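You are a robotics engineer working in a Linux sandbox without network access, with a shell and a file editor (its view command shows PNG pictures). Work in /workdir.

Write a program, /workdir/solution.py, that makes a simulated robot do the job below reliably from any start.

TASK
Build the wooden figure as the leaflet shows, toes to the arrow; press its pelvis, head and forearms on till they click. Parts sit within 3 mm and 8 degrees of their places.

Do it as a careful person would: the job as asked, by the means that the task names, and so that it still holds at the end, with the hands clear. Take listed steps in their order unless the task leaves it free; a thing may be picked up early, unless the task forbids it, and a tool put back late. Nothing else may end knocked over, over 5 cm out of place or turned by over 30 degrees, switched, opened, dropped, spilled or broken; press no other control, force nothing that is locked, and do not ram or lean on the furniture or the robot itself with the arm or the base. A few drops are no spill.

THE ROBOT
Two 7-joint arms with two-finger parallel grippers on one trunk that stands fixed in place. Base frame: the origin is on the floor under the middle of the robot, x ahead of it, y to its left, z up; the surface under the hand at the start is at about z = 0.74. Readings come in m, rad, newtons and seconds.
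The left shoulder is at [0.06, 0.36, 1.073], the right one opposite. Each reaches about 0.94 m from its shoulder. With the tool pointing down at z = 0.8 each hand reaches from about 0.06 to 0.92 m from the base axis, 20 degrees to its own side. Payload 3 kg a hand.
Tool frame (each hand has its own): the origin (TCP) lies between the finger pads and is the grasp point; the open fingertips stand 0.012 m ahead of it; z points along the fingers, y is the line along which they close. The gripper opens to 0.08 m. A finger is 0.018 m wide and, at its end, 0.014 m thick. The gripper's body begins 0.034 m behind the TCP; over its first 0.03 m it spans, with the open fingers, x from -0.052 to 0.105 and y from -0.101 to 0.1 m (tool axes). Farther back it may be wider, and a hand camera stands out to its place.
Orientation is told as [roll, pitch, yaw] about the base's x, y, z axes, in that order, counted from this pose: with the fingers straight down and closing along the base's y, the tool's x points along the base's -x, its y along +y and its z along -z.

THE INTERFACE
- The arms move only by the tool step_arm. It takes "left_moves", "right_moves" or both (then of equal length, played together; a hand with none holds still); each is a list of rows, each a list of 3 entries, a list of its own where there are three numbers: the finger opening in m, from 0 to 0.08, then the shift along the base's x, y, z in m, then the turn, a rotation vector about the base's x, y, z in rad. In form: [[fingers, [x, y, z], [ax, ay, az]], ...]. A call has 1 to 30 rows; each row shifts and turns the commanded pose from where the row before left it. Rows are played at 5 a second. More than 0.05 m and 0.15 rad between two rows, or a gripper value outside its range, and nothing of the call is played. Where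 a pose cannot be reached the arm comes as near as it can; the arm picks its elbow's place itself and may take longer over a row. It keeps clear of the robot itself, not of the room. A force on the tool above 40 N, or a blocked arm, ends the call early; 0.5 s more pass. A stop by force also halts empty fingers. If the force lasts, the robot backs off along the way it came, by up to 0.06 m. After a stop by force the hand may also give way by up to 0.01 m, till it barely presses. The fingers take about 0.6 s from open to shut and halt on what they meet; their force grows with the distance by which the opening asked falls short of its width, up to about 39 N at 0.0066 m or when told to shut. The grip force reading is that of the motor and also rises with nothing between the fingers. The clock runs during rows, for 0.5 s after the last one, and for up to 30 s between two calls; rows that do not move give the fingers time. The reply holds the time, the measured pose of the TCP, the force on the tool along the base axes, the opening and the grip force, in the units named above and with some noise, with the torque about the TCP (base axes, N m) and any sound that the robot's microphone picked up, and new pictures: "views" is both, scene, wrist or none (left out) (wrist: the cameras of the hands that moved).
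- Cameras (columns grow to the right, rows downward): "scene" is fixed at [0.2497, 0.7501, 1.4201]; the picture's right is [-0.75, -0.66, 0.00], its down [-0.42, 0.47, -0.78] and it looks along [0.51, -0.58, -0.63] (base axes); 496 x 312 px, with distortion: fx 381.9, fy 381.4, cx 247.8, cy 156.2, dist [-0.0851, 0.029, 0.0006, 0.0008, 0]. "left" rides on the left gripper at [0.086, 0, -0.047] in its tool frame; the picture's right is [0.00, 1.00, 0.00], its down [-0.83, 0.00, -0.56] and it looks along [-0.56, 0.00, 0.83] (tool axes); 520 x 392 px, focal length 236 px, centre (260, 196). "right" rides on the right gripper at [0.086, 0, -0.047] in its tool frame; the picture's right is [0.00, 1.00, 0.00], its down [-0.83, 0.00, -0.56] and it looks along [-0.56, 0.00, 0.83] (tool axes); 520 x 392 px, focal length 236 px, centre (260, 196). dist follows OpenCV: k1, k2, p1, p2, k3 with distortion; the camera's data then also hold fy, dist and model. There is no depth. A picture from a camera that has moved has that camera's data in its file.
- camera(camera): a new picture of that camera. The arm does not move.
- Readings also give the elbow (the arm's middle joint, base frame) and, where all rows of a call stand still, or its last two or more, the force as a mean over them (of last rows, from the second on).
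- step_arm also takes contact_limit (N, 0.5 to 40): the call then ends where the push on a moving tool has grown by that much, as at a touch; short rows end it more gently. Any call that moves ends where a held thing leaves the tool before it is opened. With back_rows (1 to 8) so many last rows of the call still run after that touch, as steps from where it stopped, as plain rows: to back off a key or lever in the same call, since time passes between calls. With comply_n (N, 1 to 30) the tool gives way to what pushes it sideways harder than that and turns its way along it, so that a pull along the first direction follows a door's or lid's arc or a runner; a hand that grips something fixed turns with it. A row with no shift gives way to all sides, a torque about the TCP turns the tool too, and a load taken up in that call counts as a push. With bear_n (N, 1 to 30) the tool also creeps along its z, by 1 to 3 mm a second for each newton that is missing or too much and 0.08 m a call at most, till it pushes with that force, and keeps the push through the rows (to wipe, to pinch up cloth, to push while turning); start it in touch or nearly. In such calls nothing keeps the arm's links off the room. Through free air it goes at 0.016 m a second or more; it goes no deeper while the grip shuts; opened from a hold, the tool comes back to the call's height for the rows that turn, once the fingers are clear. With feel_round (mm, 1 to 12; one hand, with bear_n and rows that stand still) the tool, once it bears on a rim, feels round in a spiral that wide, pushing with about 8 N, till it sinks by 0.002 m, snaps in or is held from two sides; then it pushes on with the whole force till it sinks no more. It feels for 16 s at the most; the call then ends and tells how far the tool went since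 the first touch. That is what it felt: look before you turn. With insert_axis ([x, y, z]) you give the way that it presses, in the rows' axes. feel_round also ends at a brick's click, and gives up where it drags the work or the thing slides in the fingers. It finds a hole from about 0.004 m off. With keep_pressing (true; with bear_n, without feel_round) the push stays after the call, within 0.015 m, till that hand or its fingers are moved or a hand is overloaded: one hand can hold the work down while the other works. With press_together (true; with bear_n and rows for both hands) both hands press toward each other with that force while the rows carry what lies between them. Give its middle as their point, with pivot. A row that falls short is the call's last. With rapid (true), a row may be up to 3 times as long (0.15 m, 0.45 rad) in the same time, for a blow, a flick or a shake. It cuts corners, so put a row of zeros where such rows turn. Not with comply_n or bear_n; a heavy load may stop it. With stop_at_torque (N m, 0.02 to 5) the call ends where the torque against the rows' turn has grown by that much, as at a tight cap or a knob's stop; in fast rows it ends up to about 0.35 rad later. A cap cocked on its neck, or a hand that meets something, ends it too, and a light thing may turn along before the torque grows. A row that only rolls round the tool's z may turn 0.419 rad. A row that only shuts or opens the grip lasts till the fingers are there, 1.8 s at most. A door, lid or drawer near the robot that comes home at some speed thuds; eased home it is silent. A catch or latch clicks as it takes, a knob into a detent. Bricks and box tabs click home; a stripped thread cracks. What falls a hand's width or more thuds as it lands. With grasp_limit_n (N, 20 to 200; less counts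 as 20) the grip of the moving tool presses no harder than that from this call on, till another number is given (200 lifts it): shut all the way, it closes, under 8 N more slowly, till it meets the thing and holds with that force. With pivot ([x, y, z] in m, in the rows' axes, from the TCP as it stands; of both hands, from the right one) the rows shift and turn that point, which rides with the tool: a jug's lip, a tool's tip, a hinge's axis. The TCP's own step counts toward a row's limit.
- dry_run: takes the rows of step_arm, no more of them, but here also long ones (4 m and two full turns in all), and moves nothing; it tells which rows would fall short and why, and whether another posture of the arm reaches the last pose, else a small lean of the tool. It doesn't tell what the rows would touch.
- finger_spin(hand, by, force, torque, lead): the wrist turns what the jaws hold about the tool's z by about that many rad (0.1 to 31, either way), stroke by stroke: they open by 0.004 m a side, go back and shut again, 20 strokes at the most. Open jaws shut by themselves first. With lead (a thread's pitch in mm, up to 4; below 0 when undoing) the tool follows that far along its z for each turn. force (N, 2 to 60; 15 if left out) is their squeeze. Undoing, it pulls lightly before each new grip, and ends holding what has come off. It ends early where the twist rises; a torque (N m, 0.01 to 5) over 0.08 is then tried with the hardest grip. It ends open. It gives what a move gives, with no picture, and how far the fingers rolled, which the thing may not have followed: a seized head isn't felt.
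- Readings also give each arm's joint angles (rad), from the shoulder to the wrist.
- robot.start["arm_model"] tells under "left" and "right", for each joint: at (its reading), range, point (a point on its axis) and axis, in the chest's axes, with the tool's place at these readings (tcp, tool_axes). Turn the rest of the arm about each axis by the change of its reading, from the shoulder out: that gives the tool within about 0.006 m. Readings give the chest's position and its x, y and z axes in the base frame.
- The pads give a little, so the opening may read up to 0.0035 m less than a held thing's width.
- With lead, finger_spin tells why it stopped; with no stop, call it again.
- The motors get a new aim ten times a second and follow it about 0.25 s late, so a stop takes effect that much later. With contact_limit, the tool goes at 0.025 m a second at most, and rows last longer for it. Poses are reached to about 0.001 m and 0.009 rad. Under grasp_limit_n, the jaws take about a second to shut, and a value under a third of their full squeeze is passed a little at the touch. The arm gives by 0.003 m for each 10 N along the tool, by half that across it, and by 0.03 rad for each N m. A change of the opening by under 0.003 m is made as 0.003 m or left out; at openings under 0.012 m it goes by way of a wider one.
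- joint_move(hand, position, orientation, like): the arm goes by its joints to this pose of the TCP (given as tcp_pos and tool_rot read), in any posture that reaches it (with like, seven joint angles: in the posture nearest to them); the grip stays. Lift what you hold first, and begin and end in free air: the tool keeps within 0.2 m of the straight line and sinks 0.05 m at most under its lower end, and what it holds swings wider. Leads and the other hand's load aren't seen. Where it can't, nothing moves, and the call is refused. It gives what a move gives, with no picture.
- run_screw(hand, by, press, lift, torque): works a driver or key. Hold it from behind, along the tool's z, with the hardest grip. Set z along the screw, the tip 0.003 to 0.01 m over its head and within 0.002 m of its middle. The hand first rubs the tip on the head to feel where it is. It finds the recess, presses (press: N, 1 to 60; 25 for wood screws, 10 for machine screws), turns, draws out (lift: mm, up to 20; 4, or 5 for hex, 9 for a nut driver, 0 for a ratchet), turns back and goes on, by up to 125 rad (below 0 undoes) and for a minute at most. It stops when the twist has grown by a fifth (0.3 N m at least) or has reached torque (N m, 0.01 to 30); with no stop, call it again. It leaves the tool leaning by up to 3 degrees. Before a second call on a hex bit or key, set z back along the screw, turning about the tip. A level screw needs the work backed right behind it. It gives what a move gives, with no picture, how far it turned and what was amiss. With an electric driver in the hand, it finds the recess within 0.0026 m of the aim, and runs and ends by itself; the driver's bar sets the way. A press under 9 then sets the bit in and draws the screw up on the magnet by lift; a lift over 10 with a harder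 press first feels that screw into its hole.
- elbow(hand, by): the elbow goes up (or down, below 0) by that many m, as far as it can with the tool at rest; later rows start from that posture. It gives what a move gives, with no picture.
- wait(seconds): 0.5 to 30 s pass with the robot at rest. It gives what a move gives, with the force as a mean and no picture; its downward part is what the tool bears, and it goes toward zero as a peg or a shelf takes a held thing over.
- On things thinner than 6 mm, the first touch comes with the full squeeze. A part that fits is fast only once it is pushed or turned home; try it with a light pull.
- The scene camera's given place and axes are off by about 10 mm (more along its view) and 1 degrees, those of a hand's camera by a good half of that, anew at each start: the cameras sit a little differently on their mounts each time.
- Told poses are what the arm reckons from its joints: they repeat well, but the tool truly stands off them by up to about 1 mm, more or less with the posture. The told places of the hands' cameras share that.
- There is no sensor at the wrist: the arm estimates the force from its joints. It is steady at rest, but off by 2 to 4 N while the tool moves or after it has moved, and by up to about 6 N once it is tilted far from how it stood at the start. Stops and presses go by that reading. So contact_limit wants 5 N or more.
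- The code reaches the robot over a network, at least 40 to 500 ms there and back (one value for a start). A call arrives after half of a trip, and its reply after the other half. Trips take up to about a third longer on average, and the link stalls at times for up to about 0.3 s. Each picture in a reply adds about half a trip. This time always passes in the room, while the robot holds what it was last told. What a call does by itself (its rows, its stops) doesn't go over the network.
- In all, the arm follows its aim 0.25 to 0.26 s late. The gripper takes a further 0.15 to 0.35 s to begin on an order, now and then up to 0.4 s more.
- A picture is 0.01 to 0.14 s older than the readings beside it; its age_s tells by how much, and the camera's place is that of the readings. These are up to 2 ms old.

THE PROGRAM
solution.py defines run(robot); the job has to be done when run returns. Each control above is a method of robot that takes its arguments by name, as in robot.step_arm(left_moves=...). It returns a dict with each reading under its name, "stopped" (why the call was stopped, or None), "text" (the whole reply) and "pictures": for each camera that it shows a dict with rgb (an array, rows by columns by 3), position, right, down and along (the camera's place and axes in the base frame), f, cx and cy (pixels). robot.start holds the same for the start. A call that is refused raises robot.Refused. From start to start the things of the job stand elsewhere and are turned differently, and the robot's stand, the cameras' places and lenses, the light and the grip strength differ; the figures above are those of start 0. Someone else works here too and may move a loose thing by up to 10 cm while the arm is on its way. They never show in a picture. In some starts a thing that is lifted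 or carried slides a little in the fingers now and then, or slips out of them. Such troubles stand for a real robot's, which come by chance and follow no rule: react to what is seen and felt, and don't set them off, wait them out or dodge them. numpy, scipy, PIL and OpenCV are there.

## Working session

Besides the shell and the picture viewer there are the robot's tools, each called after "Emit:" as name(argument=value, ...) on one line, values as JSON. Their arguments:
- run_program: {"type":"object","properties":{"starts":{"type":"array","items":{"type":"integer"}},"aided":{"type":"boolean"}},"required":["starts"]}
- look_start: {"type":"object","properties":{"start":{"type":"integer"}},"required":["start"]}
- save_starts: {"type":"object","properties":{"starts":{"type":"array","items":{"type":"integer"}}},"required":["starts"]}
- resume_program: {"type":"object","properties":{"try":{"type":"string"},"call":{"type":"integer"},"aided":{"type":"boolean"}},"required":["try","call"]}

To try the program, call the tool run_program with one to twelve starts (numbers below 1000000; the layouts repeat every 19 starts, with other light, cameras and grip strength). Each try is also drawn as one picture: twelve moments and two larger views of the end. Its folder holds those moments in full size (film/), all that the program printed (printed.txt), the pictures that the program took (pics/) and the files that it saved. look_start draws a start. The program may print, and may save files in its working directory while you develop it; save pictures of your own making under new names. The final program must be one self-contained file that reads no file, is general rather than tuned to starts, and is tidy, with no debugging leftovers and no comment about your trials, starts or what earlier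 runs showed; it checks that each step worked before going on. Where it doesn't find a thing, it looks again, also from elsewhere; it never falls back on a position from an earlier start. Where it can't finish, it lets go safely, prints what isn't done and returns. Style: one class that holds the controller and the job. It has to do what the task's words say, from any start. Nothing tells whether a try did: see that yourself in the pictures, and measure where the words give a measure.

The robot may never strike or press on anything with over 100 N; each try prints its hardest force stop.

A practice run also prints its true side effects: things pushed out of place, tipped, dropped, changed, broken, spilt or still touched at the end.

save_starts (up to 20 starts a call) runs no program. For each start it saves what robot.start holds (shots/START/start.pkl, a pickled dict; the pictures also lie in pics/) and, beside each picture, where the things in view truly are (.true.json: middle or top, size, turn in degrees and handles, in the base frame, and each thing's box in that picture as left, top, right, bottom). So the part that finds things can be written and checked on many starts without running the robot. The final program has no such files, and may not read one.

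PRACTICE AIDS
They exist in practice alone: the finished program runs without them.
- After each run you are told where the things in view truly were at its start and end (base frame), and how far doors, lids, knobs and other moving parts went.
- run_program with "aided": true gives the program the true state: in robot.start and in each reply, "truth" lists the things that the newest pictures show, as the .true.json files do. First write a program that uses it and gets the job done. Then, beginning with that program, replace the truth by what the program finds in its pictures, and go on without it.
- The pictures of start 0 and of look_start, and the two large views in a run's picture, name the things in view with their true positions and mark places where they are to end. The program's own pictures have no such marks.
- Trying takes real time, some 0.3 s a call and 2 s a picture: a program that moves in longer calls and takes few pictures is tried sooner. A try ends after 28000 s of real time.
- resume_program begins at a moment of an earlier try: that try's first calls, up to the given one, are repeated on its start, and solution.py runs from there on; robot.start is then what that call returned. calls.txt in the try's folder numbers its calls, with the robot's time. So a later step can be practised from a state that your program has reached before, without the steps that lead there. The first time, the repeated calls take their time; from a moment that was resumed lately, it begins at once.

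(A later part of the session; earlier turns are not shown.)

View /workdir/v/all0.png

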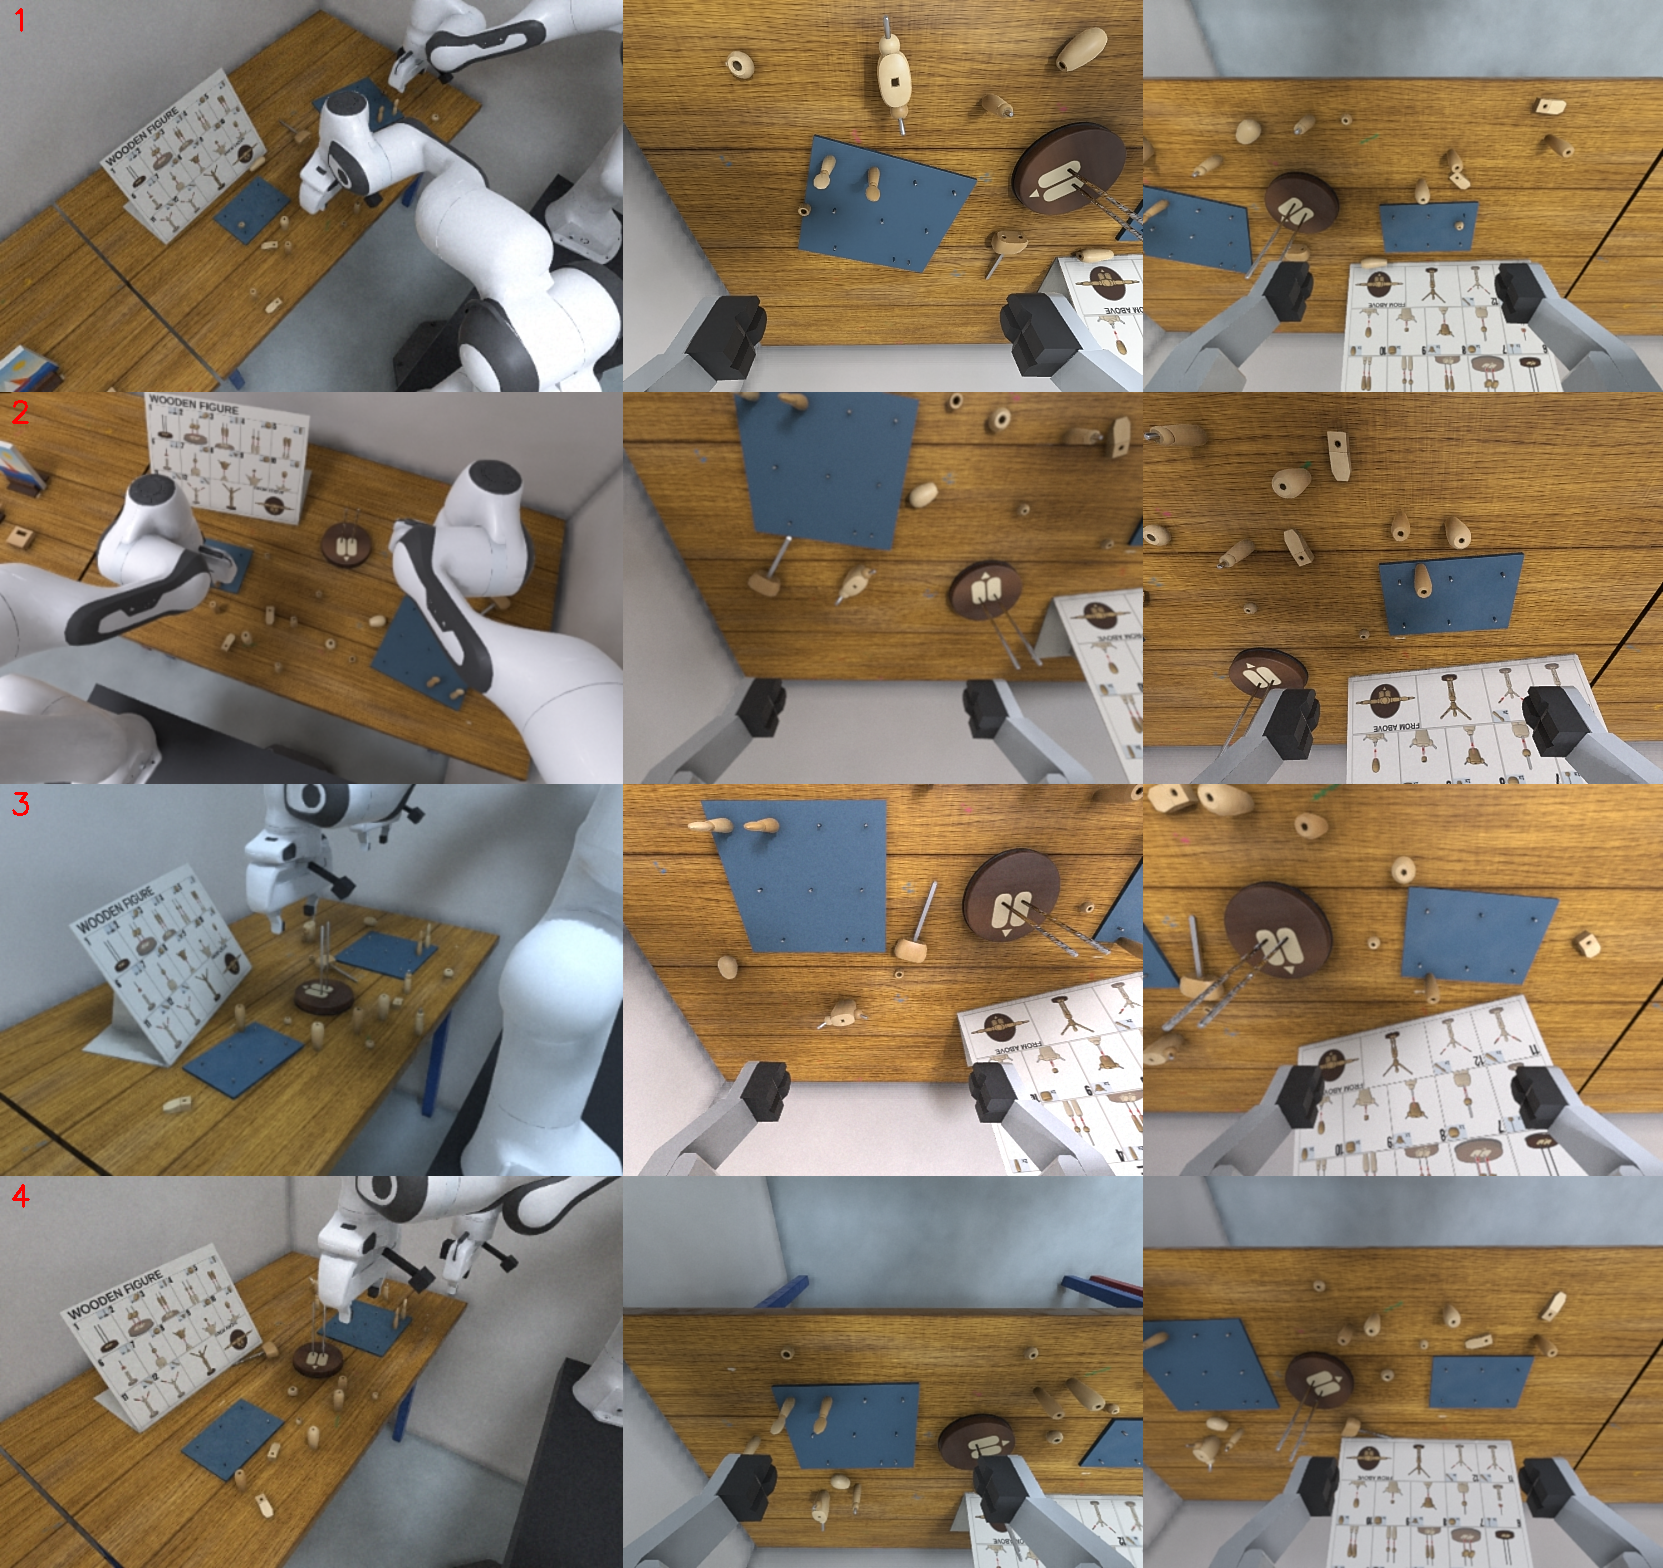

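View /workdir/v/all1.png

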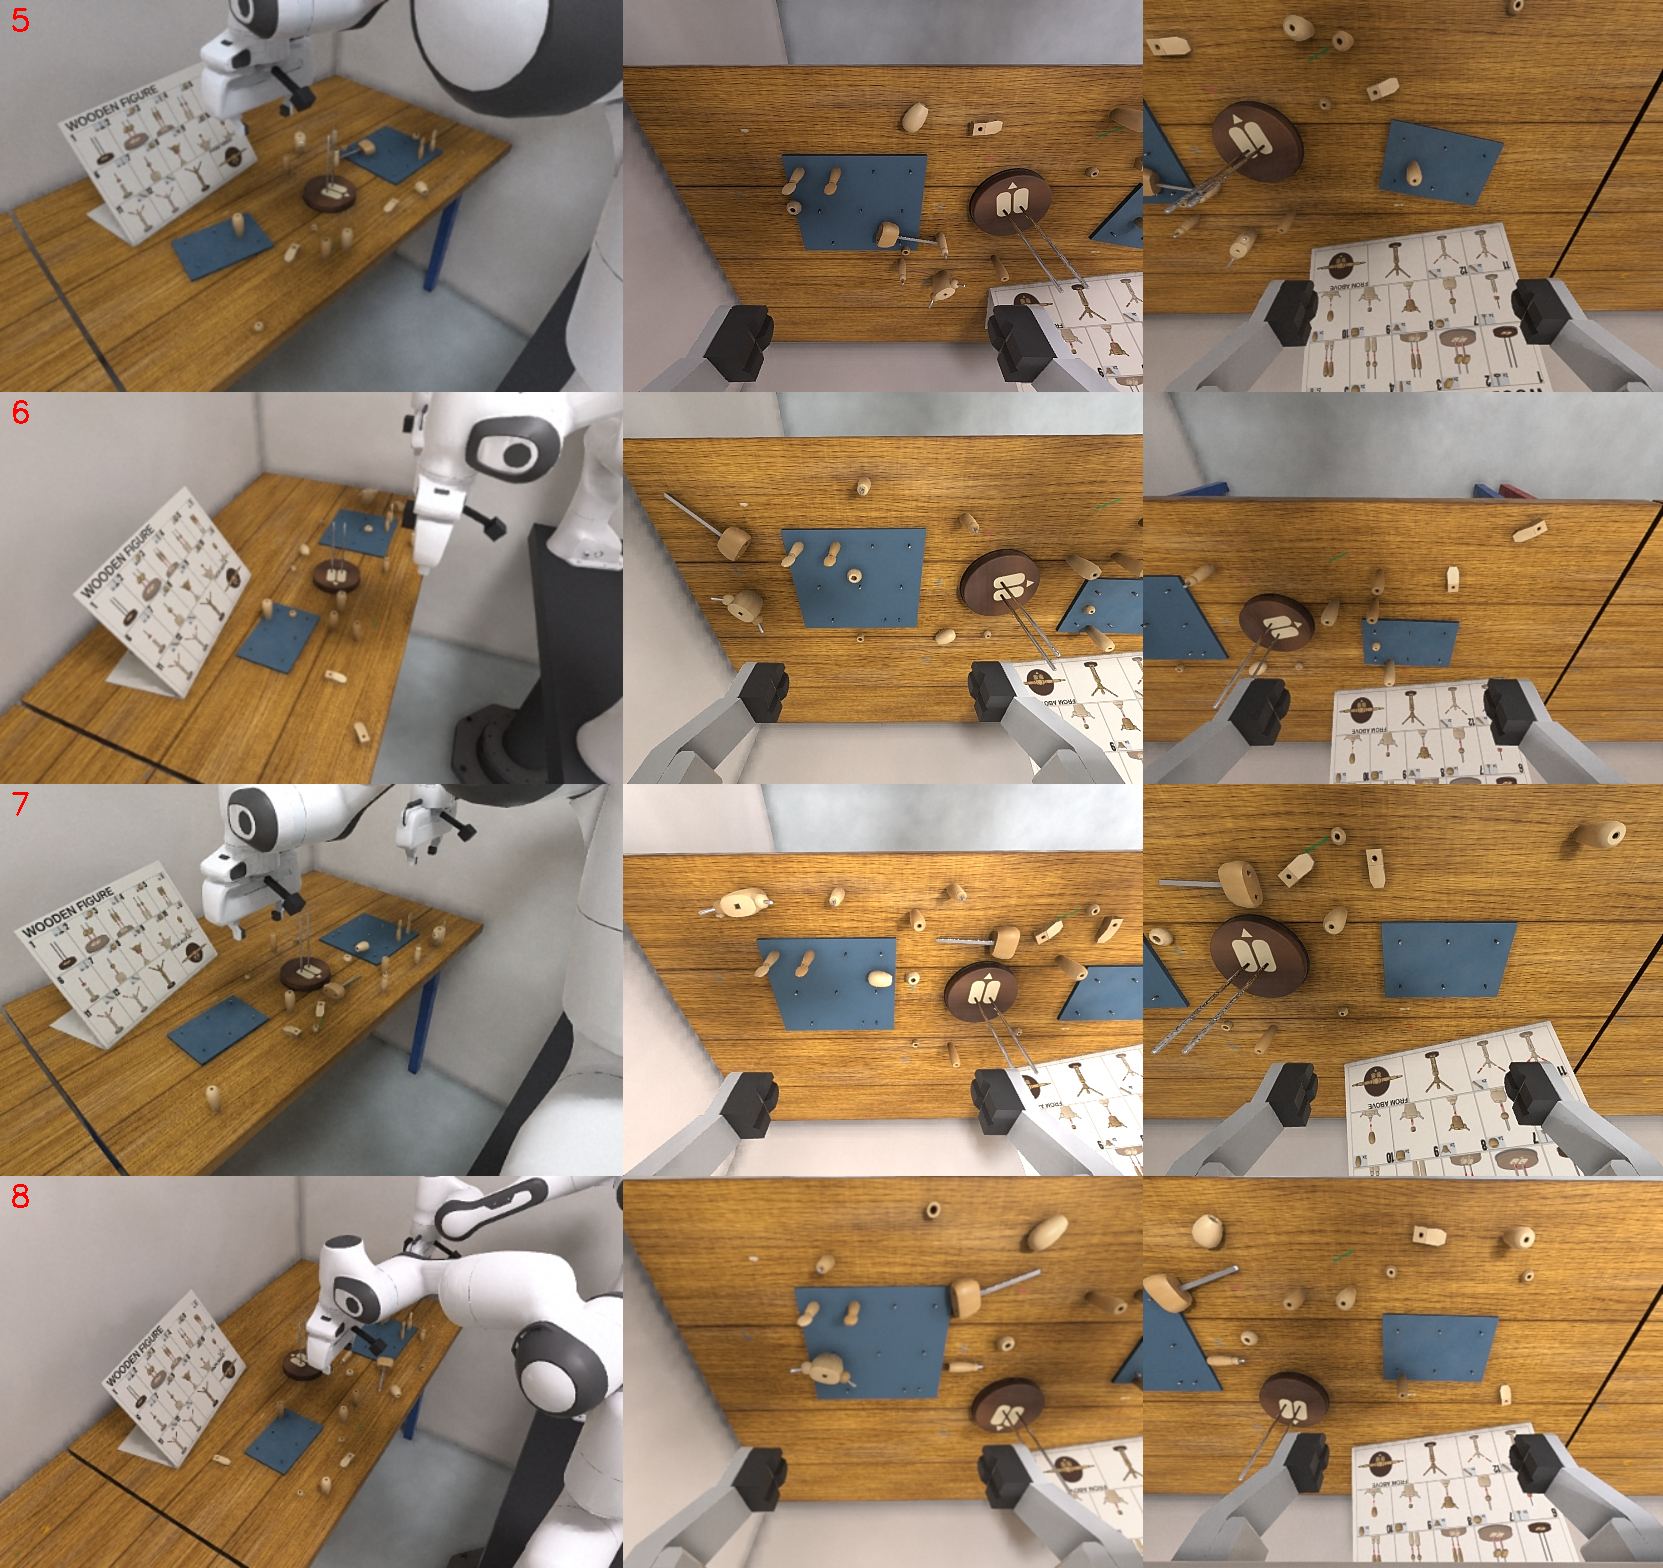

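```bash
cd /workdir; python3 -c "
import pickle, numpy as np
np.set_printoptions(precision=3,suppress=True,linewidth=200)
T0=np.diag([-1,1,-1.])
for s in range(19):
    d=pickle.load(open(f'shots/{s}/start.pkl','rb'))
    o=f'{s} '
    for h in ['left','right']:
        p=d['pictures'][h]
        o+=f\"| {np.array(d[h+'_tcp_pos'])} cam {T0@(p['position']-d[h+'_tcp_pos'])} al {T0@p['along']} f{p['f']:.0f} {p['rgb'].shape[:2]} {p.get('dist','')} \"
    print(o, d['chest position'], d['left_tool_rot'])
"

```

```text
0 | [0.613 0.293 0.988] cam [ 0.086 -0.    -0.047] al [-0.562 -0.001  0.827] f236 (392, 520)  | [ 0.542 -0.159  0.997] cam [ 0.086  0.    -0.048] al [-0.562 -0.002  0.827] f236 (392, 520)   [0.0001, -0.0001, 1.073] [0.0, 0.0, 0.0]
1 | [0.52  0.189 1.058] cam [ 0.086 -0.001 -0.047] al [-0.559  0.     0.829] f236 (392, 520)  | [ 0.623 -0.261  1.003] cam [ 0.086  0.    -0.048] al [-0.562 -0.001  0.827] f236 (392, 520)   [-0.0001, 0.0001, 1.0731] [0.002, 0.005, -0.003]
2 | [0.428 0.3   0.986] cam [ 0.086 -0.001 -0.047] al [-0.56  -0.001  0.828] f236 (392, 520)  | [ 0.55  -0.163  1.079] cam [ 0.086  0.    -0.048] al [-0.561 -0.002  0.828] f236 (392, 520)   [-0.0001, -0.0001, 1.0733] [0.0, 0.0, -0.002]
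3 | [0.492 0.266 1.003] cam [ 0.086  0.    -0.047] al [-0.563 -0.     0.827] f236 (392, 520)  | [ 0.524 -0.098  1.064] cam [ 0.086 -0.    -0.048] al [-0.563 -0.001  0.826] f236 (392, 520)   [-0.0001, -0.0, 1.0731] [0.0, 0.0, 0.0]
4 | [0.535 0.111 1.082] cam [ 0.086 -0.001 -0.047] al [-0.562 -0.001  0.827] f236 (392, 520)  | [ 0.463 -0.246  0.993] cam [ 0.086  0.001 -0.048] al [-0.561 -0.001  0.828] f236 (392, 520)   [0.0, 0.0001, 1.0731] [0.0, 0.0, 0.0]
5 | [0.642 0.2   1.074] cam [ 0.085  0.    -0.047] al [-0.562 -0.001  0.827] f236 (392, 520)  | [ 0.545 -0.265  1.058] cam [ 0.086 -0.    -0.048] al [-0.563 -0.001  0.827] f236 (392, 520)   [-0.0001, 0.0001, 1.0729] [0.0, 0.0, 0.0]
6 | [0.49  0.281 1.049] cam [ 0.085  0.    -0.047] al [-0.563 -0.003  0.826] f236 (392, 520)  | [ 0.57  -0.165  1.056] cam [ 0.086 -0.    -0.048] al [-0.563 -0.002  0.826] f236 (392, 520)   [0.0, -0.0001, 1.0729] [0.0, 0.0, 0.0]
7 | [0.642 0.236 1.018] cam [ 0.086 -0.    -0.047] al [-0.561 -0.001  0.828] f236 (392, 520)  | [ 0.539 -0.173  1.064] cam [ 0.086  0.    -0.048] al [-0.561 -0.001  0.828] f236 (392, 520)   [-0.0, -0.0001, 1.0729] [0.0, 0.0, -0.002]
8 | [0.607 0.175 1.062] cam [ 0.09  -0.    -0.045] al [-0.561 -0.001  0.828] f236 (392, 520)  | [ 0.604 -0.3    1.048] cam [ 0.086  0.    -0.048] al [-0.562 -0.     0.827] f236 (392, 520)   [-0.0001, 0.0001, 1.0732] [0.0, 0.0, -0.002]
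9 | [0.513 0.263 1.026] cam [ 0.086 -0.    -0.047] al [-0.561 -0.002  0.828] f236 (392, 520)  | [ 0.494 -0.188  1.046] cam [ 0.086  0.    -0.048] al [-0.56  -0.001  0.829] f236 (392, 520)   [-0.0002, -0.0001, 1.0729] [0.0, 0.0, -0.002]
10 | [0.518 0.293 1.019] cam [ 0.086  0.    -0.047] al [-0.562 -0.     0.827] f236 (392, 520)  | [ 0.533 -0.131  1.015] cam [ 0.086  0.    -0.048] al [-0.562 -0.001  0.827] f236 (392, 520)   [-0.0002, -0.0, 1.073] [0.0, 0.0, 0.0]
11 | [0.62  0.255 1.086] cam [ 0.086  0.    -0.047] al [-0.562  0.001  0.827] f236 (392, 520)  | [ 0.507 -0.14   1.027] cam [ 0.086  0.001 -0.048] al [-0.562 -0.     0.827] f236 (392, 520)   [0.0001, 0.0001, 1.0727] [0.0, 0.0, 0.0]
12 | [0.636 0.285 1.081] cam [ 0.086  0.    -0.047] al [-0.564 -0.     0.826] f236 (392, 520)  | [ 0.475 -0.197  1.079] cam [ 0.086  0.001 -0.048] al [-0.562 -0.001  0.827] f236 (392, 520)   [-0.0001, 0.0001, 1.0731] [0.0, -0.002, 0.0]
13 | [0.512 0.182 1.052] cam [ 0.086  0.001 -0.047] al [-0.564 -0.001  0.826] f236 (392, 520)  | [ 0.611 -0.307  1.019] cam [ 0.086  0.001 -0.048] al [-0.564 -0.     0.826] f236 (392, 520)   [0.0002, 0.0, 1.0728] [0.0, 0.0, -0.002]
14 | [0.61  0.216 1.013] cam [ 0.086  0.    -0.047] al [-0.563 -0.001  0.826] f236 (392, 520)  | [ 0.604 -0.299  0.996] cam [ 0.085 -0.001 -0.048] al [-0.562 -0.     0.827] f236 (392, 520)   [-0.0001, -0.0001, 1.073] [0.0, 0.0, 0.0]
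15 | [0.546 0.145 0.984] cam [ 0.086 -0.    -0.047] al [-0.562  0.     0.827] f236 (392, 520)  | [ 0.537 -0.267  1.054] cam [ 0.086  0.001 -0.048] al [-0.562 -0.002  0.827] f236 (392, 520)   [0.0, -0.0, 1.0731] [0.0, 0.0, 0.0]
16 | [0.549 0.125 1.018] cam [ 0.086 -0.    -0.047] al [-0.562  0.001  0.827] f236 (392, 520)  | [ 0.477 -0.259  1.034] cam [ 0.086  0.    -0.048] al [-0.562  0.001  0.827] f236 (392, 520)   [0.0, -0.0001, 1.0731] [0.0, 0.0, 0.0]
17 | [0.488 0.255 1.018] cam [ 0.086  0.    -0.047] al [-0.563  0.001  0.827] f236 (392, 520)  | [ 0.611 -0.236  1.087] cam [ 0.086  0.    -0.048] al [-0.564  0.001  0.826] f236 (392, 520)   [0.0001, -0.0001, 1.0729] [0.0, 0.0, 0.0]
18 | [0.486 0.249 0.995] cam [ 0.086  0.    -0.047] al [-0.562 -0.001  0.827] f236 (392, 520)  | [ 0.503 -0.147  1.018] cam [ 0.086  0.    -0.048] al [-0.562 -0.001  0.827] f236 (392, 520)   [0.0001, -0.0, 1.073] [0.0, 0.0, -0.001]
```

View /workdir/v/all2.png

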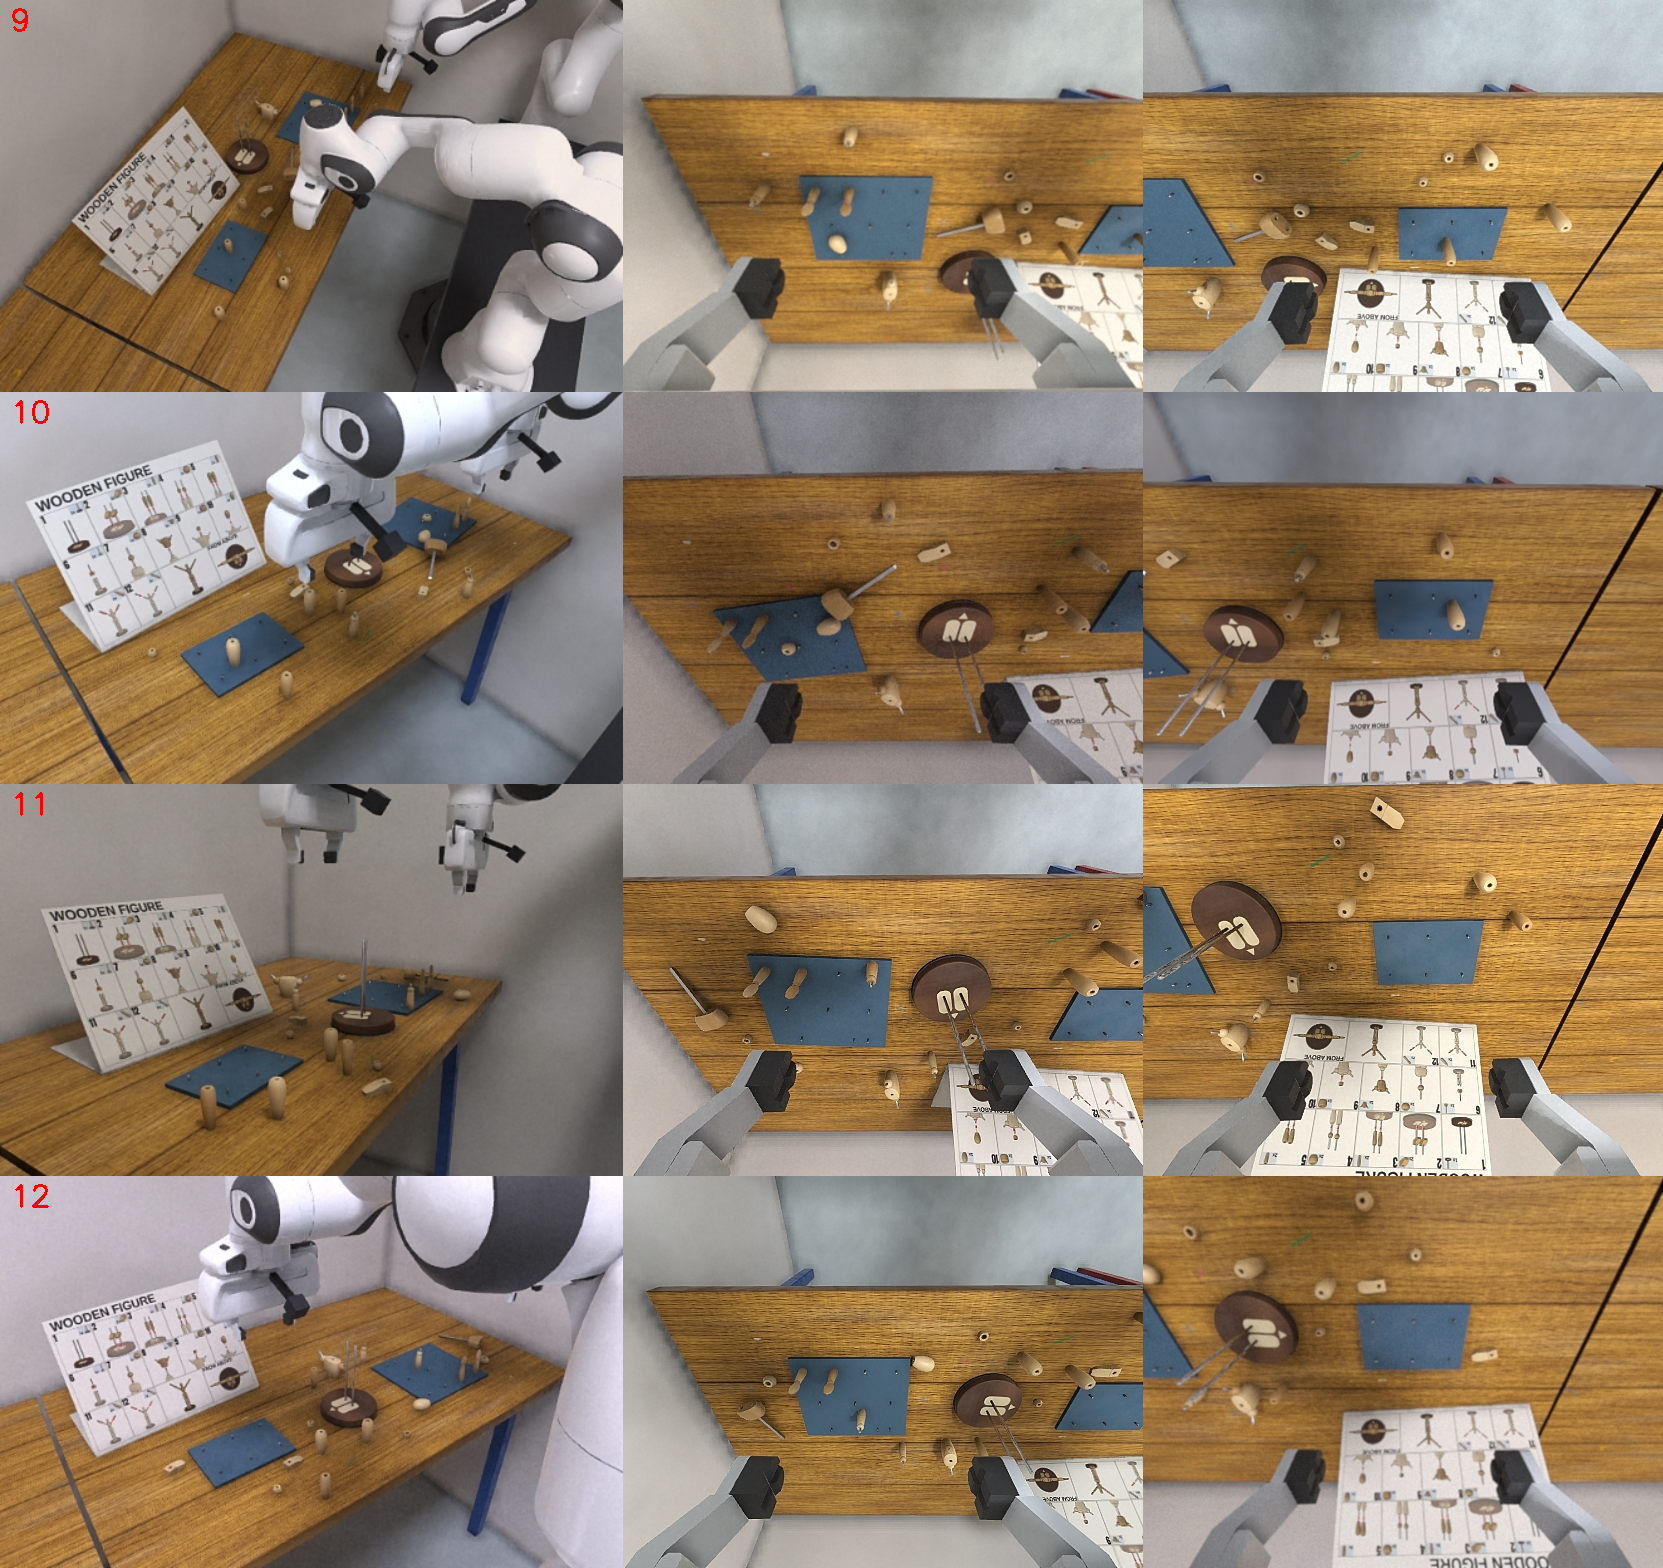

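View /workdir/v/all3.png

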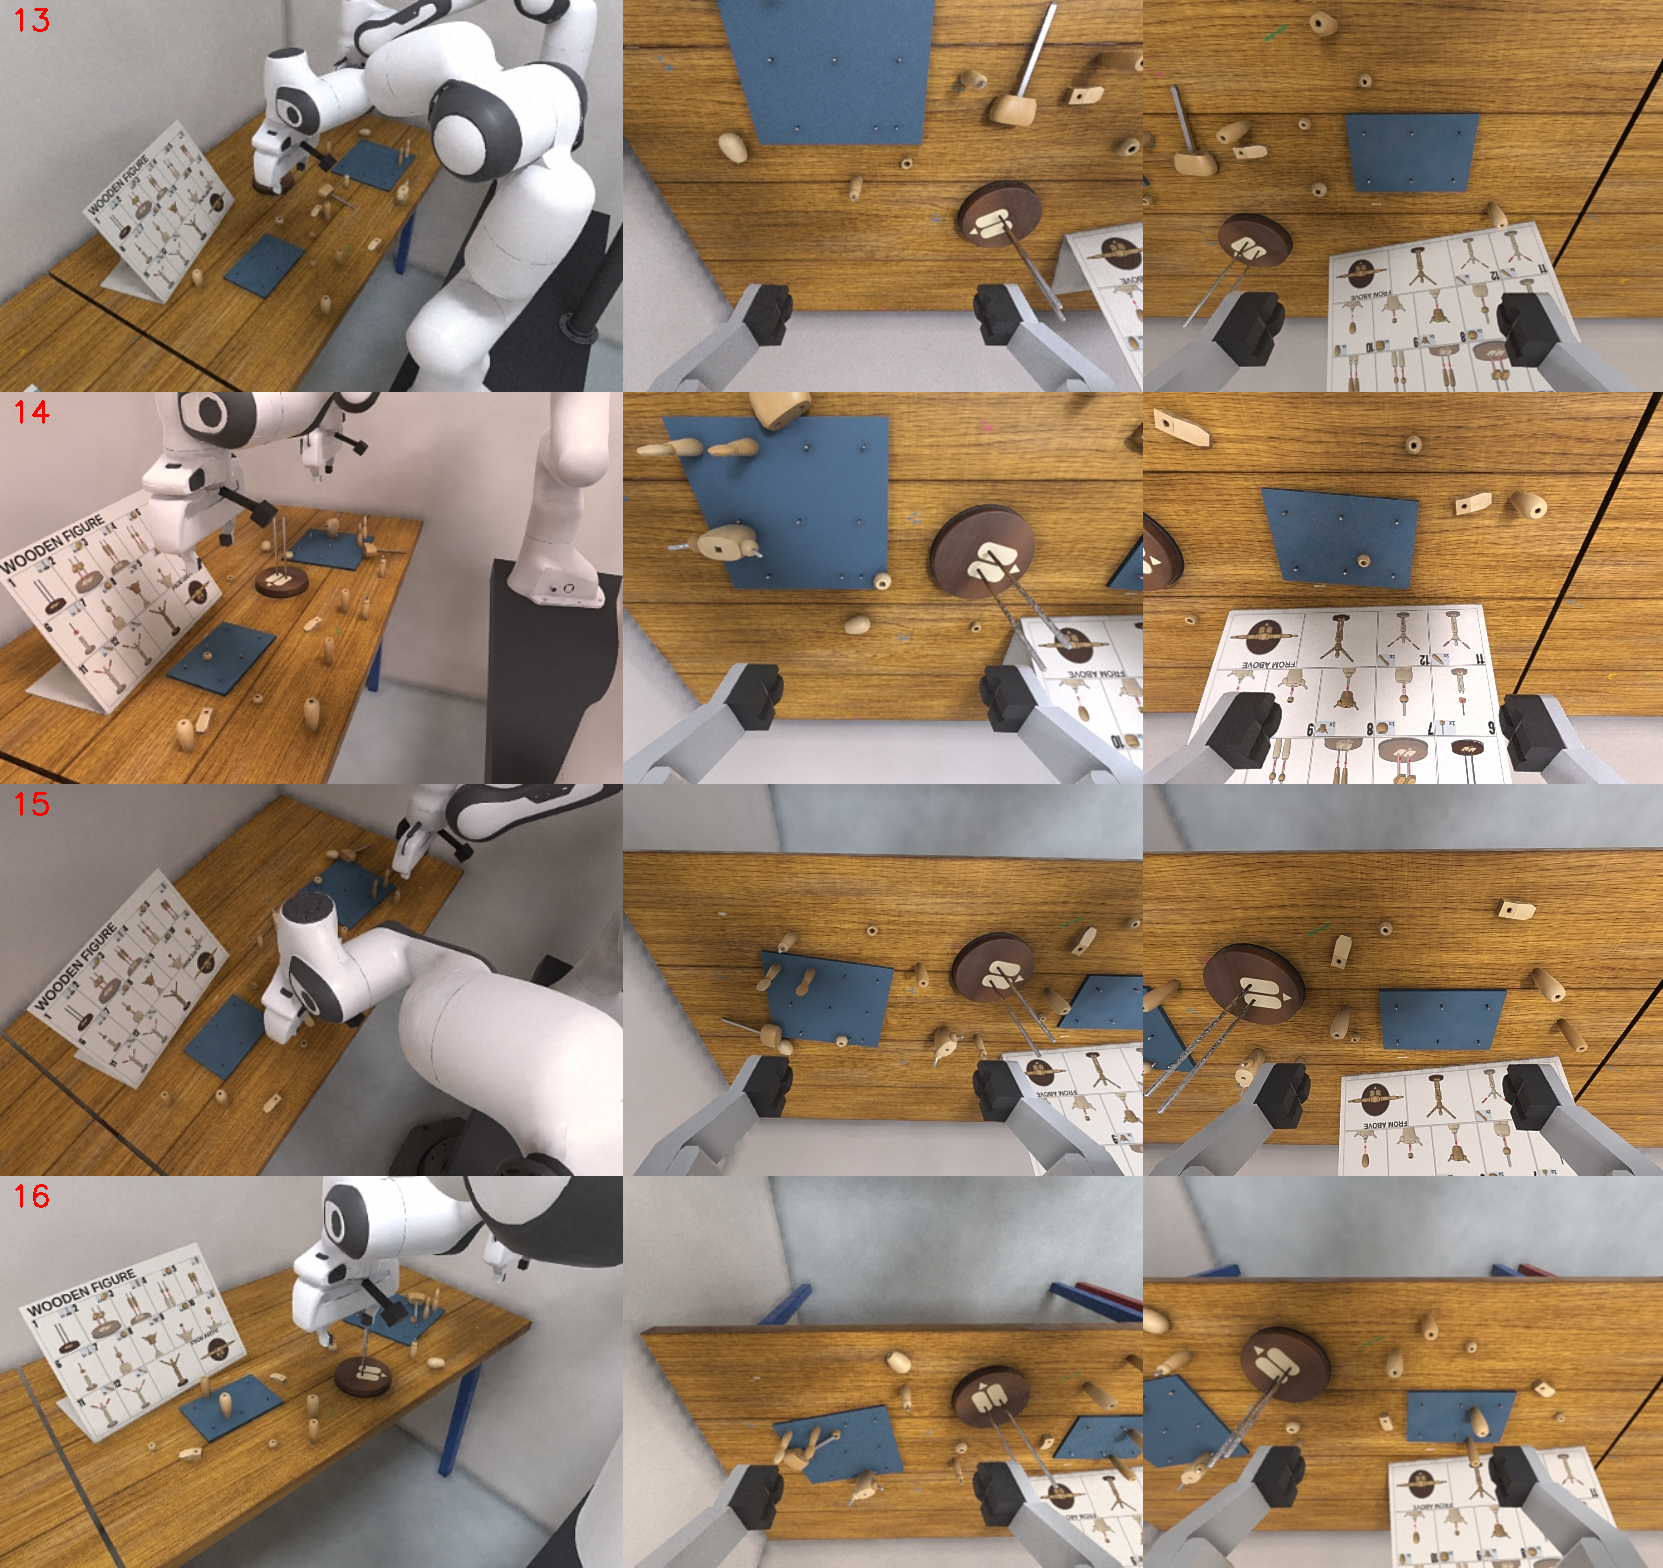

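```bash
cd /workdir; cat > geo.py <<'E'
import numpy as np, pickle
d=pickle.load(open('shots/0/start.pkl','rb'))
p=d['pictures']['left']
def ray(p,u,v): return p['along']+p['right']*(u-p['cx'])/p['f']+p['down']*(v-p['cy'])/p['f']
for u,v in [(201,274),(426,266),(260,347)]:
    r=ray(p,u,v); print(p['position']+r*(0.74-p['position'][2])/r[2])
E
python3 geo.py
cat > solution.py <<'E'
import numpy as np, os, sys, time
from scipy.spatial.transform import Rotation as Rot
T0=np.diag([-1.,1,-1])
def rpy(r,p,y): return Rot.from_euler('xyz',[r,p,y]).as_matrix()@T0
class C:
    def __init__(s,robot):
        s.r=robot; s.last=robot.start
    def pose(s,h): return np.array(s.last[h+'_tcp_pos']), rpy(*s.last[h+'_tool_rot'])
    def go(s,h,p,R,w=0.08,views='wrist',**k):
        p0,R0=s.pose(h); d=np.array(p)-p0; rv=Rot.from_matrix(R@R0.T).as_rotvec()
        n=int(max(np.linalg.norm(d)/0.03,np.linalg.norm(rv)/0.12))+1
        rows=[[w,list(d/n),list(rv/n)]]*n+[[w,[0,0,0],[0,0,0]]]*2
        s.last=s.r.step_arm(**{h+'_moves':rows},views=views,**k)
        p1,R1=s.pose(h)
        print(h,np.round(p1-p,4),np.round(Rot.from_matrix(R1@R.T).as_rotvec(),4),s.last['stopped'],s.last['time'])
        return s.last
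def run(robot):
    print(os.getcwd(),os.listdir('.'),os.path.exists('/workdir/geo.py'),sys.version, os.cpu_count())
    c=C(robot)
    r=c.go('left',[0.80,0.35,1.0],rpy(0,-0.35,0))
    print(r['text']); print(r.keys())
    for z,x in [(0.96,0.88),(0.89,0.84)]:
        for y in [0.45,0.35,0.25]:
            c.go('left',[x,y,z],rpy(0,-0.45,0))
    c.go('left',[0.6,0.3,1.0],rpy(0,0,0))
    print(robot.dry_run(left_moves=[[0.08,[0.6,0,0],[0,0,0]]]))
E
```

```text
[0.9119523  0.17687193 0.74      ]
[0.88649972 0.60652373 0.74      ]
[1.21704961 0.29264723 0.74      ]
```

Emit:
run_program(starts=[0], aided=true)

```text
start 0: the program ran to its end; ended at 21 s after 9 calls; force stops 0; side effects: none; picture: runs/002_start0/film.png
truly, at the start (base frame, m): figure base middle [0.881, 0.034, 0.832], turned -132.0 degrees; figure foot middle [0.578, 0.256, 0.747], turned -45.0 degrees; figure shin middle [0.674, 0.22, 0.769], turned -12.0 degrees; knee ball middle [0.665, 0.416, 0.747], turned -174.0 degrees; figure thigh middle [0.743, 0.311, 0.777], turned -125.0 degrees; figure foot middle [0.611, 0.089, 0.747], turned -109.0 degrees; figure shin middle [0.706, 0.111, 0.769], turned 148.0 degrees; knee ball middle [0.621, 0.188, 0.747], turned 153.0 degrees; figure thigh middle [0.677, 0.172, 0.769], turned 14.0 degrees; waist ball middle [0.818, 0.184, 0.748], turned -92.0 degrees; figure chest middle [0.565, -0.15, 0.77], turned 105.0 degrees; figure neck middle [0.532, -0.368, 0.746], turned 135.0 degrees; upper arm middle [0.715, 0.067, 0.77], turned 77.0 degrees; upper arm middle [0.754, -0.165, 0.778], turned 93.0 degrees; figure pelvis middle [0.556, -0.045, 0.75], turned 45.0 degrees; figure head middle [0.639, -0.383, 0.753], turned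 -5.0 degrees
truly, at the end (base frame, m): figure base middle [0.881, 0.034, 0.832], turned -132.0 degrees; figure foot middle [0.578, 0.256, 0.747], turned -45.0 degrees; figure shin middle [0.674, 0.22, 0.769], turned -12.0 degrees; knee ball middle [0.665, 0.416, 0.747], turned -174.0 degrees; figure thigh middle [0.743, 0.311, 0.777], turned -125.0 degrees; figure foot middle [0.611, 0.089, 0.747], turned -109.0 degrees; figure shin middle [0.706, 0.111, 0.769], turned 148.0 degrees; knee ball middle [0.621, 0.188, 0.747], turned 153.0 degrees; figure thigh middle [0.677, 0.172, 0.769], turned 14.0 degrees; waist ball middle [0.818, 0.184, 0.748], turned -92.0 degrees; figure chest middle [0.565, -0.15, 0.77], turned 105.0 degrees; figure neck middle [0.532, -0.368, 0.746], turned 135.0 degrees; upper arm middle [0.715, 0.067, 0.77], turned 77.0 degrees; upper arm middle [0.754, -0.165, 0.778], turned 93.0 degrees; figure pelvis middle [0.556, -0.045, 0.75], turned 45.0 degrees; figure head middle [0.639, -0.383, 0.753], turned -5.0 degrees
 posture reaches the last pose from here)', 'left hand would fall short': 'row 1 (row 1: the arm is stretched; short by 0.347 m and 0.0 rad; no clear posture reaches the last pose from here)', 'truth': [{'name': 'figure base', 'centre': [0.881, 0.034, 0.832], 'size': [0.136, 0.136, 0.184], 'yaw': -132.0, 'tilt': 0, 'foot_top_z': [0.74, 0.924]}, {'name': 'figure foot', 'centre': [0.578, 0.256, 0.747], 'size': [0.02, 0.045, 0.015], 'yaw': -45.0, 'tilt': 0, 'foot_top_z': [0.74, 0.755]}, {'name': 'figure shin', 'centre': [0.674, 0.22, 0.769], 'size': [0.02, 0.02, 0.058], 'yaw': -12.0, 'tilt': 0, 'foot_top_z': [0.74, 0.798]}, {'name': 'knee ball', 'centre': [0.665, 0.416, 0.747], 'size': [0.018, 0.018, 0.014], 'yaw': -174.0, 'tilt':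 0, 'foot_top_z': [0.74, 0.754]}, {'name': 'figure thigh', 'centre': [0.743, 0.311, 0.777], 'size': [0.024, 0.024, 0.058], 'yaw': -125.0, 'tilt': 0, 'foot_top_z': [0.748, 0.806]}, {'name': 'figure foot', 'centre': [0.611, 0.089, 0.747], 'size': [0.02, 0.045, 0.015], 'yaw': -109.0, 'tilt': 0, 'foot_top_z': [0.74, 0.755]}, {'name': 'figure shin', 'centre': [0.706, 0.111, 0.769], 'size': [0.02, 0.02, 0.058], 'yaw': 148.0, 'tilt': 0, 'foot_top_z': [0.74, 0.798]}, {'name': 'knee ball', 'centre': [0.621, 0.188, 0.747], 'size': [0.018, 0.018, 0.014], 'yaw': 153.0, 'tilt': 0, 'foot_top_z': [0.74, 0.754]}, {'name': 'figure thigh', 'centre': [0.677, 0.172, 0.769], 'size': [0.024, 0.024, 0.058], 'yaw': 14.0, 'tilt': 0, 'foot_top_z': [0.74, 0.798]}, {'name': 'waist ball', 'centre': [0.818, 0.184, 0.748], 'size': [0.026, 0.026, 0.017], 'yaw': -92.0, 'tilt': 0, 'foot_top_z': [0.74, 0.757]}, {'name': 'figure chest', 'centre': [0.565, -0.15, 0.77], 'size': [0.101, 0.032, 0.06], 'yaw': 105.0, 'tilt': 0, 'foot_top_z': [0.74, 0.8]}, {'name': 'figure neck', 'centre': [0.532, -0.368, 0.746], 'size': [0.017, 0.017, 0.012], 'yaw': 135.0, 'tilt': 0, 'foot_top_z': [0.74, 0.752]}, {'name': 'upper arm', 'centre': [0.715, 0.067, 0.77], 'size': [0.018, 0.018, 0.061], 'yaw': 77.0, 'tilt': 0, 'foot_top_z': [0.74, 0.801]}, {'name': 'upper arm', 'centre': [0.754, -0.165, 0.778], 'size': [0.018, 0.018, 0.061], 'yaw': 93.0, 'tilt': 0, 'foot_top_z': [0.748, 0.809]}, {'name': 'figure pelvis', 'centre': [0.556, -0.045, 0.75], 'size': [0.052, 0.029, 0.127], 'yaw': 45.0, 'tilt': 96, 'foot_top_z': [0.728, 0.771]}, {'name': 'figure head', 'centre': [0.639, -0.383, 0.753], 'size': [0.029, 0.029, 0.041], 'yaw': -5.0, 'tilt': 92, 'foot_top_z': [0.734, 0.773]}], 'pictures': {}}
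```

```bash
cd /workdir; ls runs/002_start0 runs/002_start0/*/; head -c 2500 runs/002_start0/printed.txt; echo; grep -n "^left \[" runs/002_start0/printed.txt; cat runs/002_start0/calls.txt | cut -c1-200
```

```text
runs/002_start0:
calls.txt
film
film.png
pics
printed.txt
solution.py

runs/002_start0/film/:
00_0s.png
01_0s.png
02_7s.png
03_7s.png
04_7s.png
05_12s.png
06_12s.png
07_20s.png
08_20s.png
09_20s.png
10_21s.png
11_21s.png

runs/002_start0/pics/:
000_left.json
000_left.png
000_right.json
000_right.png
000_scene.json
000_scene.png
001_left.json
001_left.png
002_left.json
002_left.png
003_left.json
003_left.png
005_left.json
005_left.png
006_left.json
006_left.png
008_left.json
008_left.png
009_left.json
009_left.png
010_left.json
010_left.png
/workdir/runs/002_start0 ['.link', 'solution.py', 'printed.txt', 'pics'] True 3.13.15 (main, Aug  5 2026, 12:25:43) [GCC 15.3.0] 2
left [-0.0005  0.001   0.    ] [-0.    -0.002 -0.002] None 2.5
time: 2.5
left_tcp_pos: [0.7995, 0.351, 1.0]
left_tool_rot: [0.0, -0.352, -0.002]
left_contact_force: [2.7, -0.3, -0.5]
left_mean force: [2.69, -0.2, -0.61]
left_torque: [0.07, 0.29, 0.11]
left_grip_width: 0.0799
left_grasp_force: 0.0
left_joint angles: [0.017, 0.492, -0.005, 1.679, 0.0, 0.62, 0.01]
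left_elbow: [0.2819, 0.3571, 1.313]
right_tcp_pos: [0.5418, -0.159, 0.9973]
right_tool_rot: [0.0, 0.0, 0.0]
right_contact_force: [0.2, 0.0, -0.7]
right_mean force: [0.31, 0.26, -0.89]
right_torque: [-0.06, 0.09, -0.02]
right_grip_width: 0.0799
right_grasp_force: 0.0
right_joint angles: [0.319, 0.014, 0.077, 2.255, -0.002, 0.873, 0.396]
right_elbow: [0.1399, -0.3269, 1.388]
left joints allow a turn about the tool's z of: [4.189, -2.443]
chest position: [0.0001, -0.0001, 1.073]
chest axes: [[1.0, 0.0, 0.0], [0.0, 1.0, 0.0], [0.0, 0.0, 1.0]]
dict_keys(['stopped', 'text', 'time', 'left_tcp_pos', 'left_tool_rot', 'left_contact_force', 'left_mean force', 'left_torque', 'left_grip_width', 'left_grasp_force', 'left_joint angles', 'left_elbow', 'right_tcp_pos', 'right_tool_rot', 'right_contact_force', 'right_mean force', 'right_torque', 'right_grip_width', 'right_grasp_force', 'right_joint angles', 'right_elbow', "left joints allow a turn about the tool's z of", 'chest position', 'chest axes', 'truth', 'pictures'])
left [ 0.0005 -0.0008  0.0002] [-0.0018  0.003   0.0061] None 5.0
left [0.0002 0.0004 0.    ] [-0.0018  0.003  -0.0019] None 7.2
left [-0.0001  0.0001 -0.0009] [ 0.0009 -0.004  -0.0046] None 9.5
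left [-0.0001 -0.0001  0.0008] [ 0.0018 -0.004   0.0029] None 12.5
left [ 0.0001  0.     -0.0003] [ 0.0018  0.01   -0.0031] None 14.7
left [ 0.0001 -0.0004  0.0003] [-0.0009 -0.004   0.0046] None 17.0
left [-0.0002  0.0001  0.0003] [-0.002 -0.004 -0.002] None 20.2
{'stopped': None, 'text': 'left hand would fall short: row 1 (row 1: the arm is stretched; short by 0.347 m and 0.0 rad; no clear posture reaches the last pose from here)', 'left hand would fall short': 'row 1 (row 1: the arm is stretched; short by 0.347 m and 0.0 rad; no clear posture reaches the last pose from here)', 'truth': [{'name': 'figure base', 'centre': [0.881, 0.034, 0.832], 'size': [0.136, 0.136, 0.184], 'yaw': -132.0, 'tilt': 0, 'foot_top_z': [0.74, 0.924]}, {'name': 'figure foot', 'centre': [0.578, 0.256
2:left [-0.0005  0.001   0.    ] [-0.    -0.002 -0.002] None 2.5
26:left [ 0.0005 -0.0008  0.0002] [-0.0018  0.003   0.0061] None 5.0
27:left [0.0002 0.0004 0.    ] [-0.0018  0.003  -0.0019] None 7.2
28:left [-0.0001  0.0001 -0.0009] [ 0.0009 -0.004  -0.0046] None 9.5
29:left [-0.0001 -0.0001  0.0008] [ 0.0018 -0.004   0.0029] None 12.5
30:left [ 0.0001  0.     -0.0003] [ 0.0018  0.01   -0.0031] None 14.7
31:left [ 0.0001 -0.0004  0.0003] [-0.0009 -0.004   0.0046] None 17.0
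32:left [-0.0002  0.0001  0.0003] [-0.002 -0.004 -0.002] None 20.2
1 2.5 s step_arm
2 5.0 s step_arm
3 7.2 s step_arm
4 9.5 s step_arm
5 12.5 s step_arm
6 14.7 s step_arm
7 17.0 s step_arm
8 20.2 s step_arm
9 20.8 s dry_run
```

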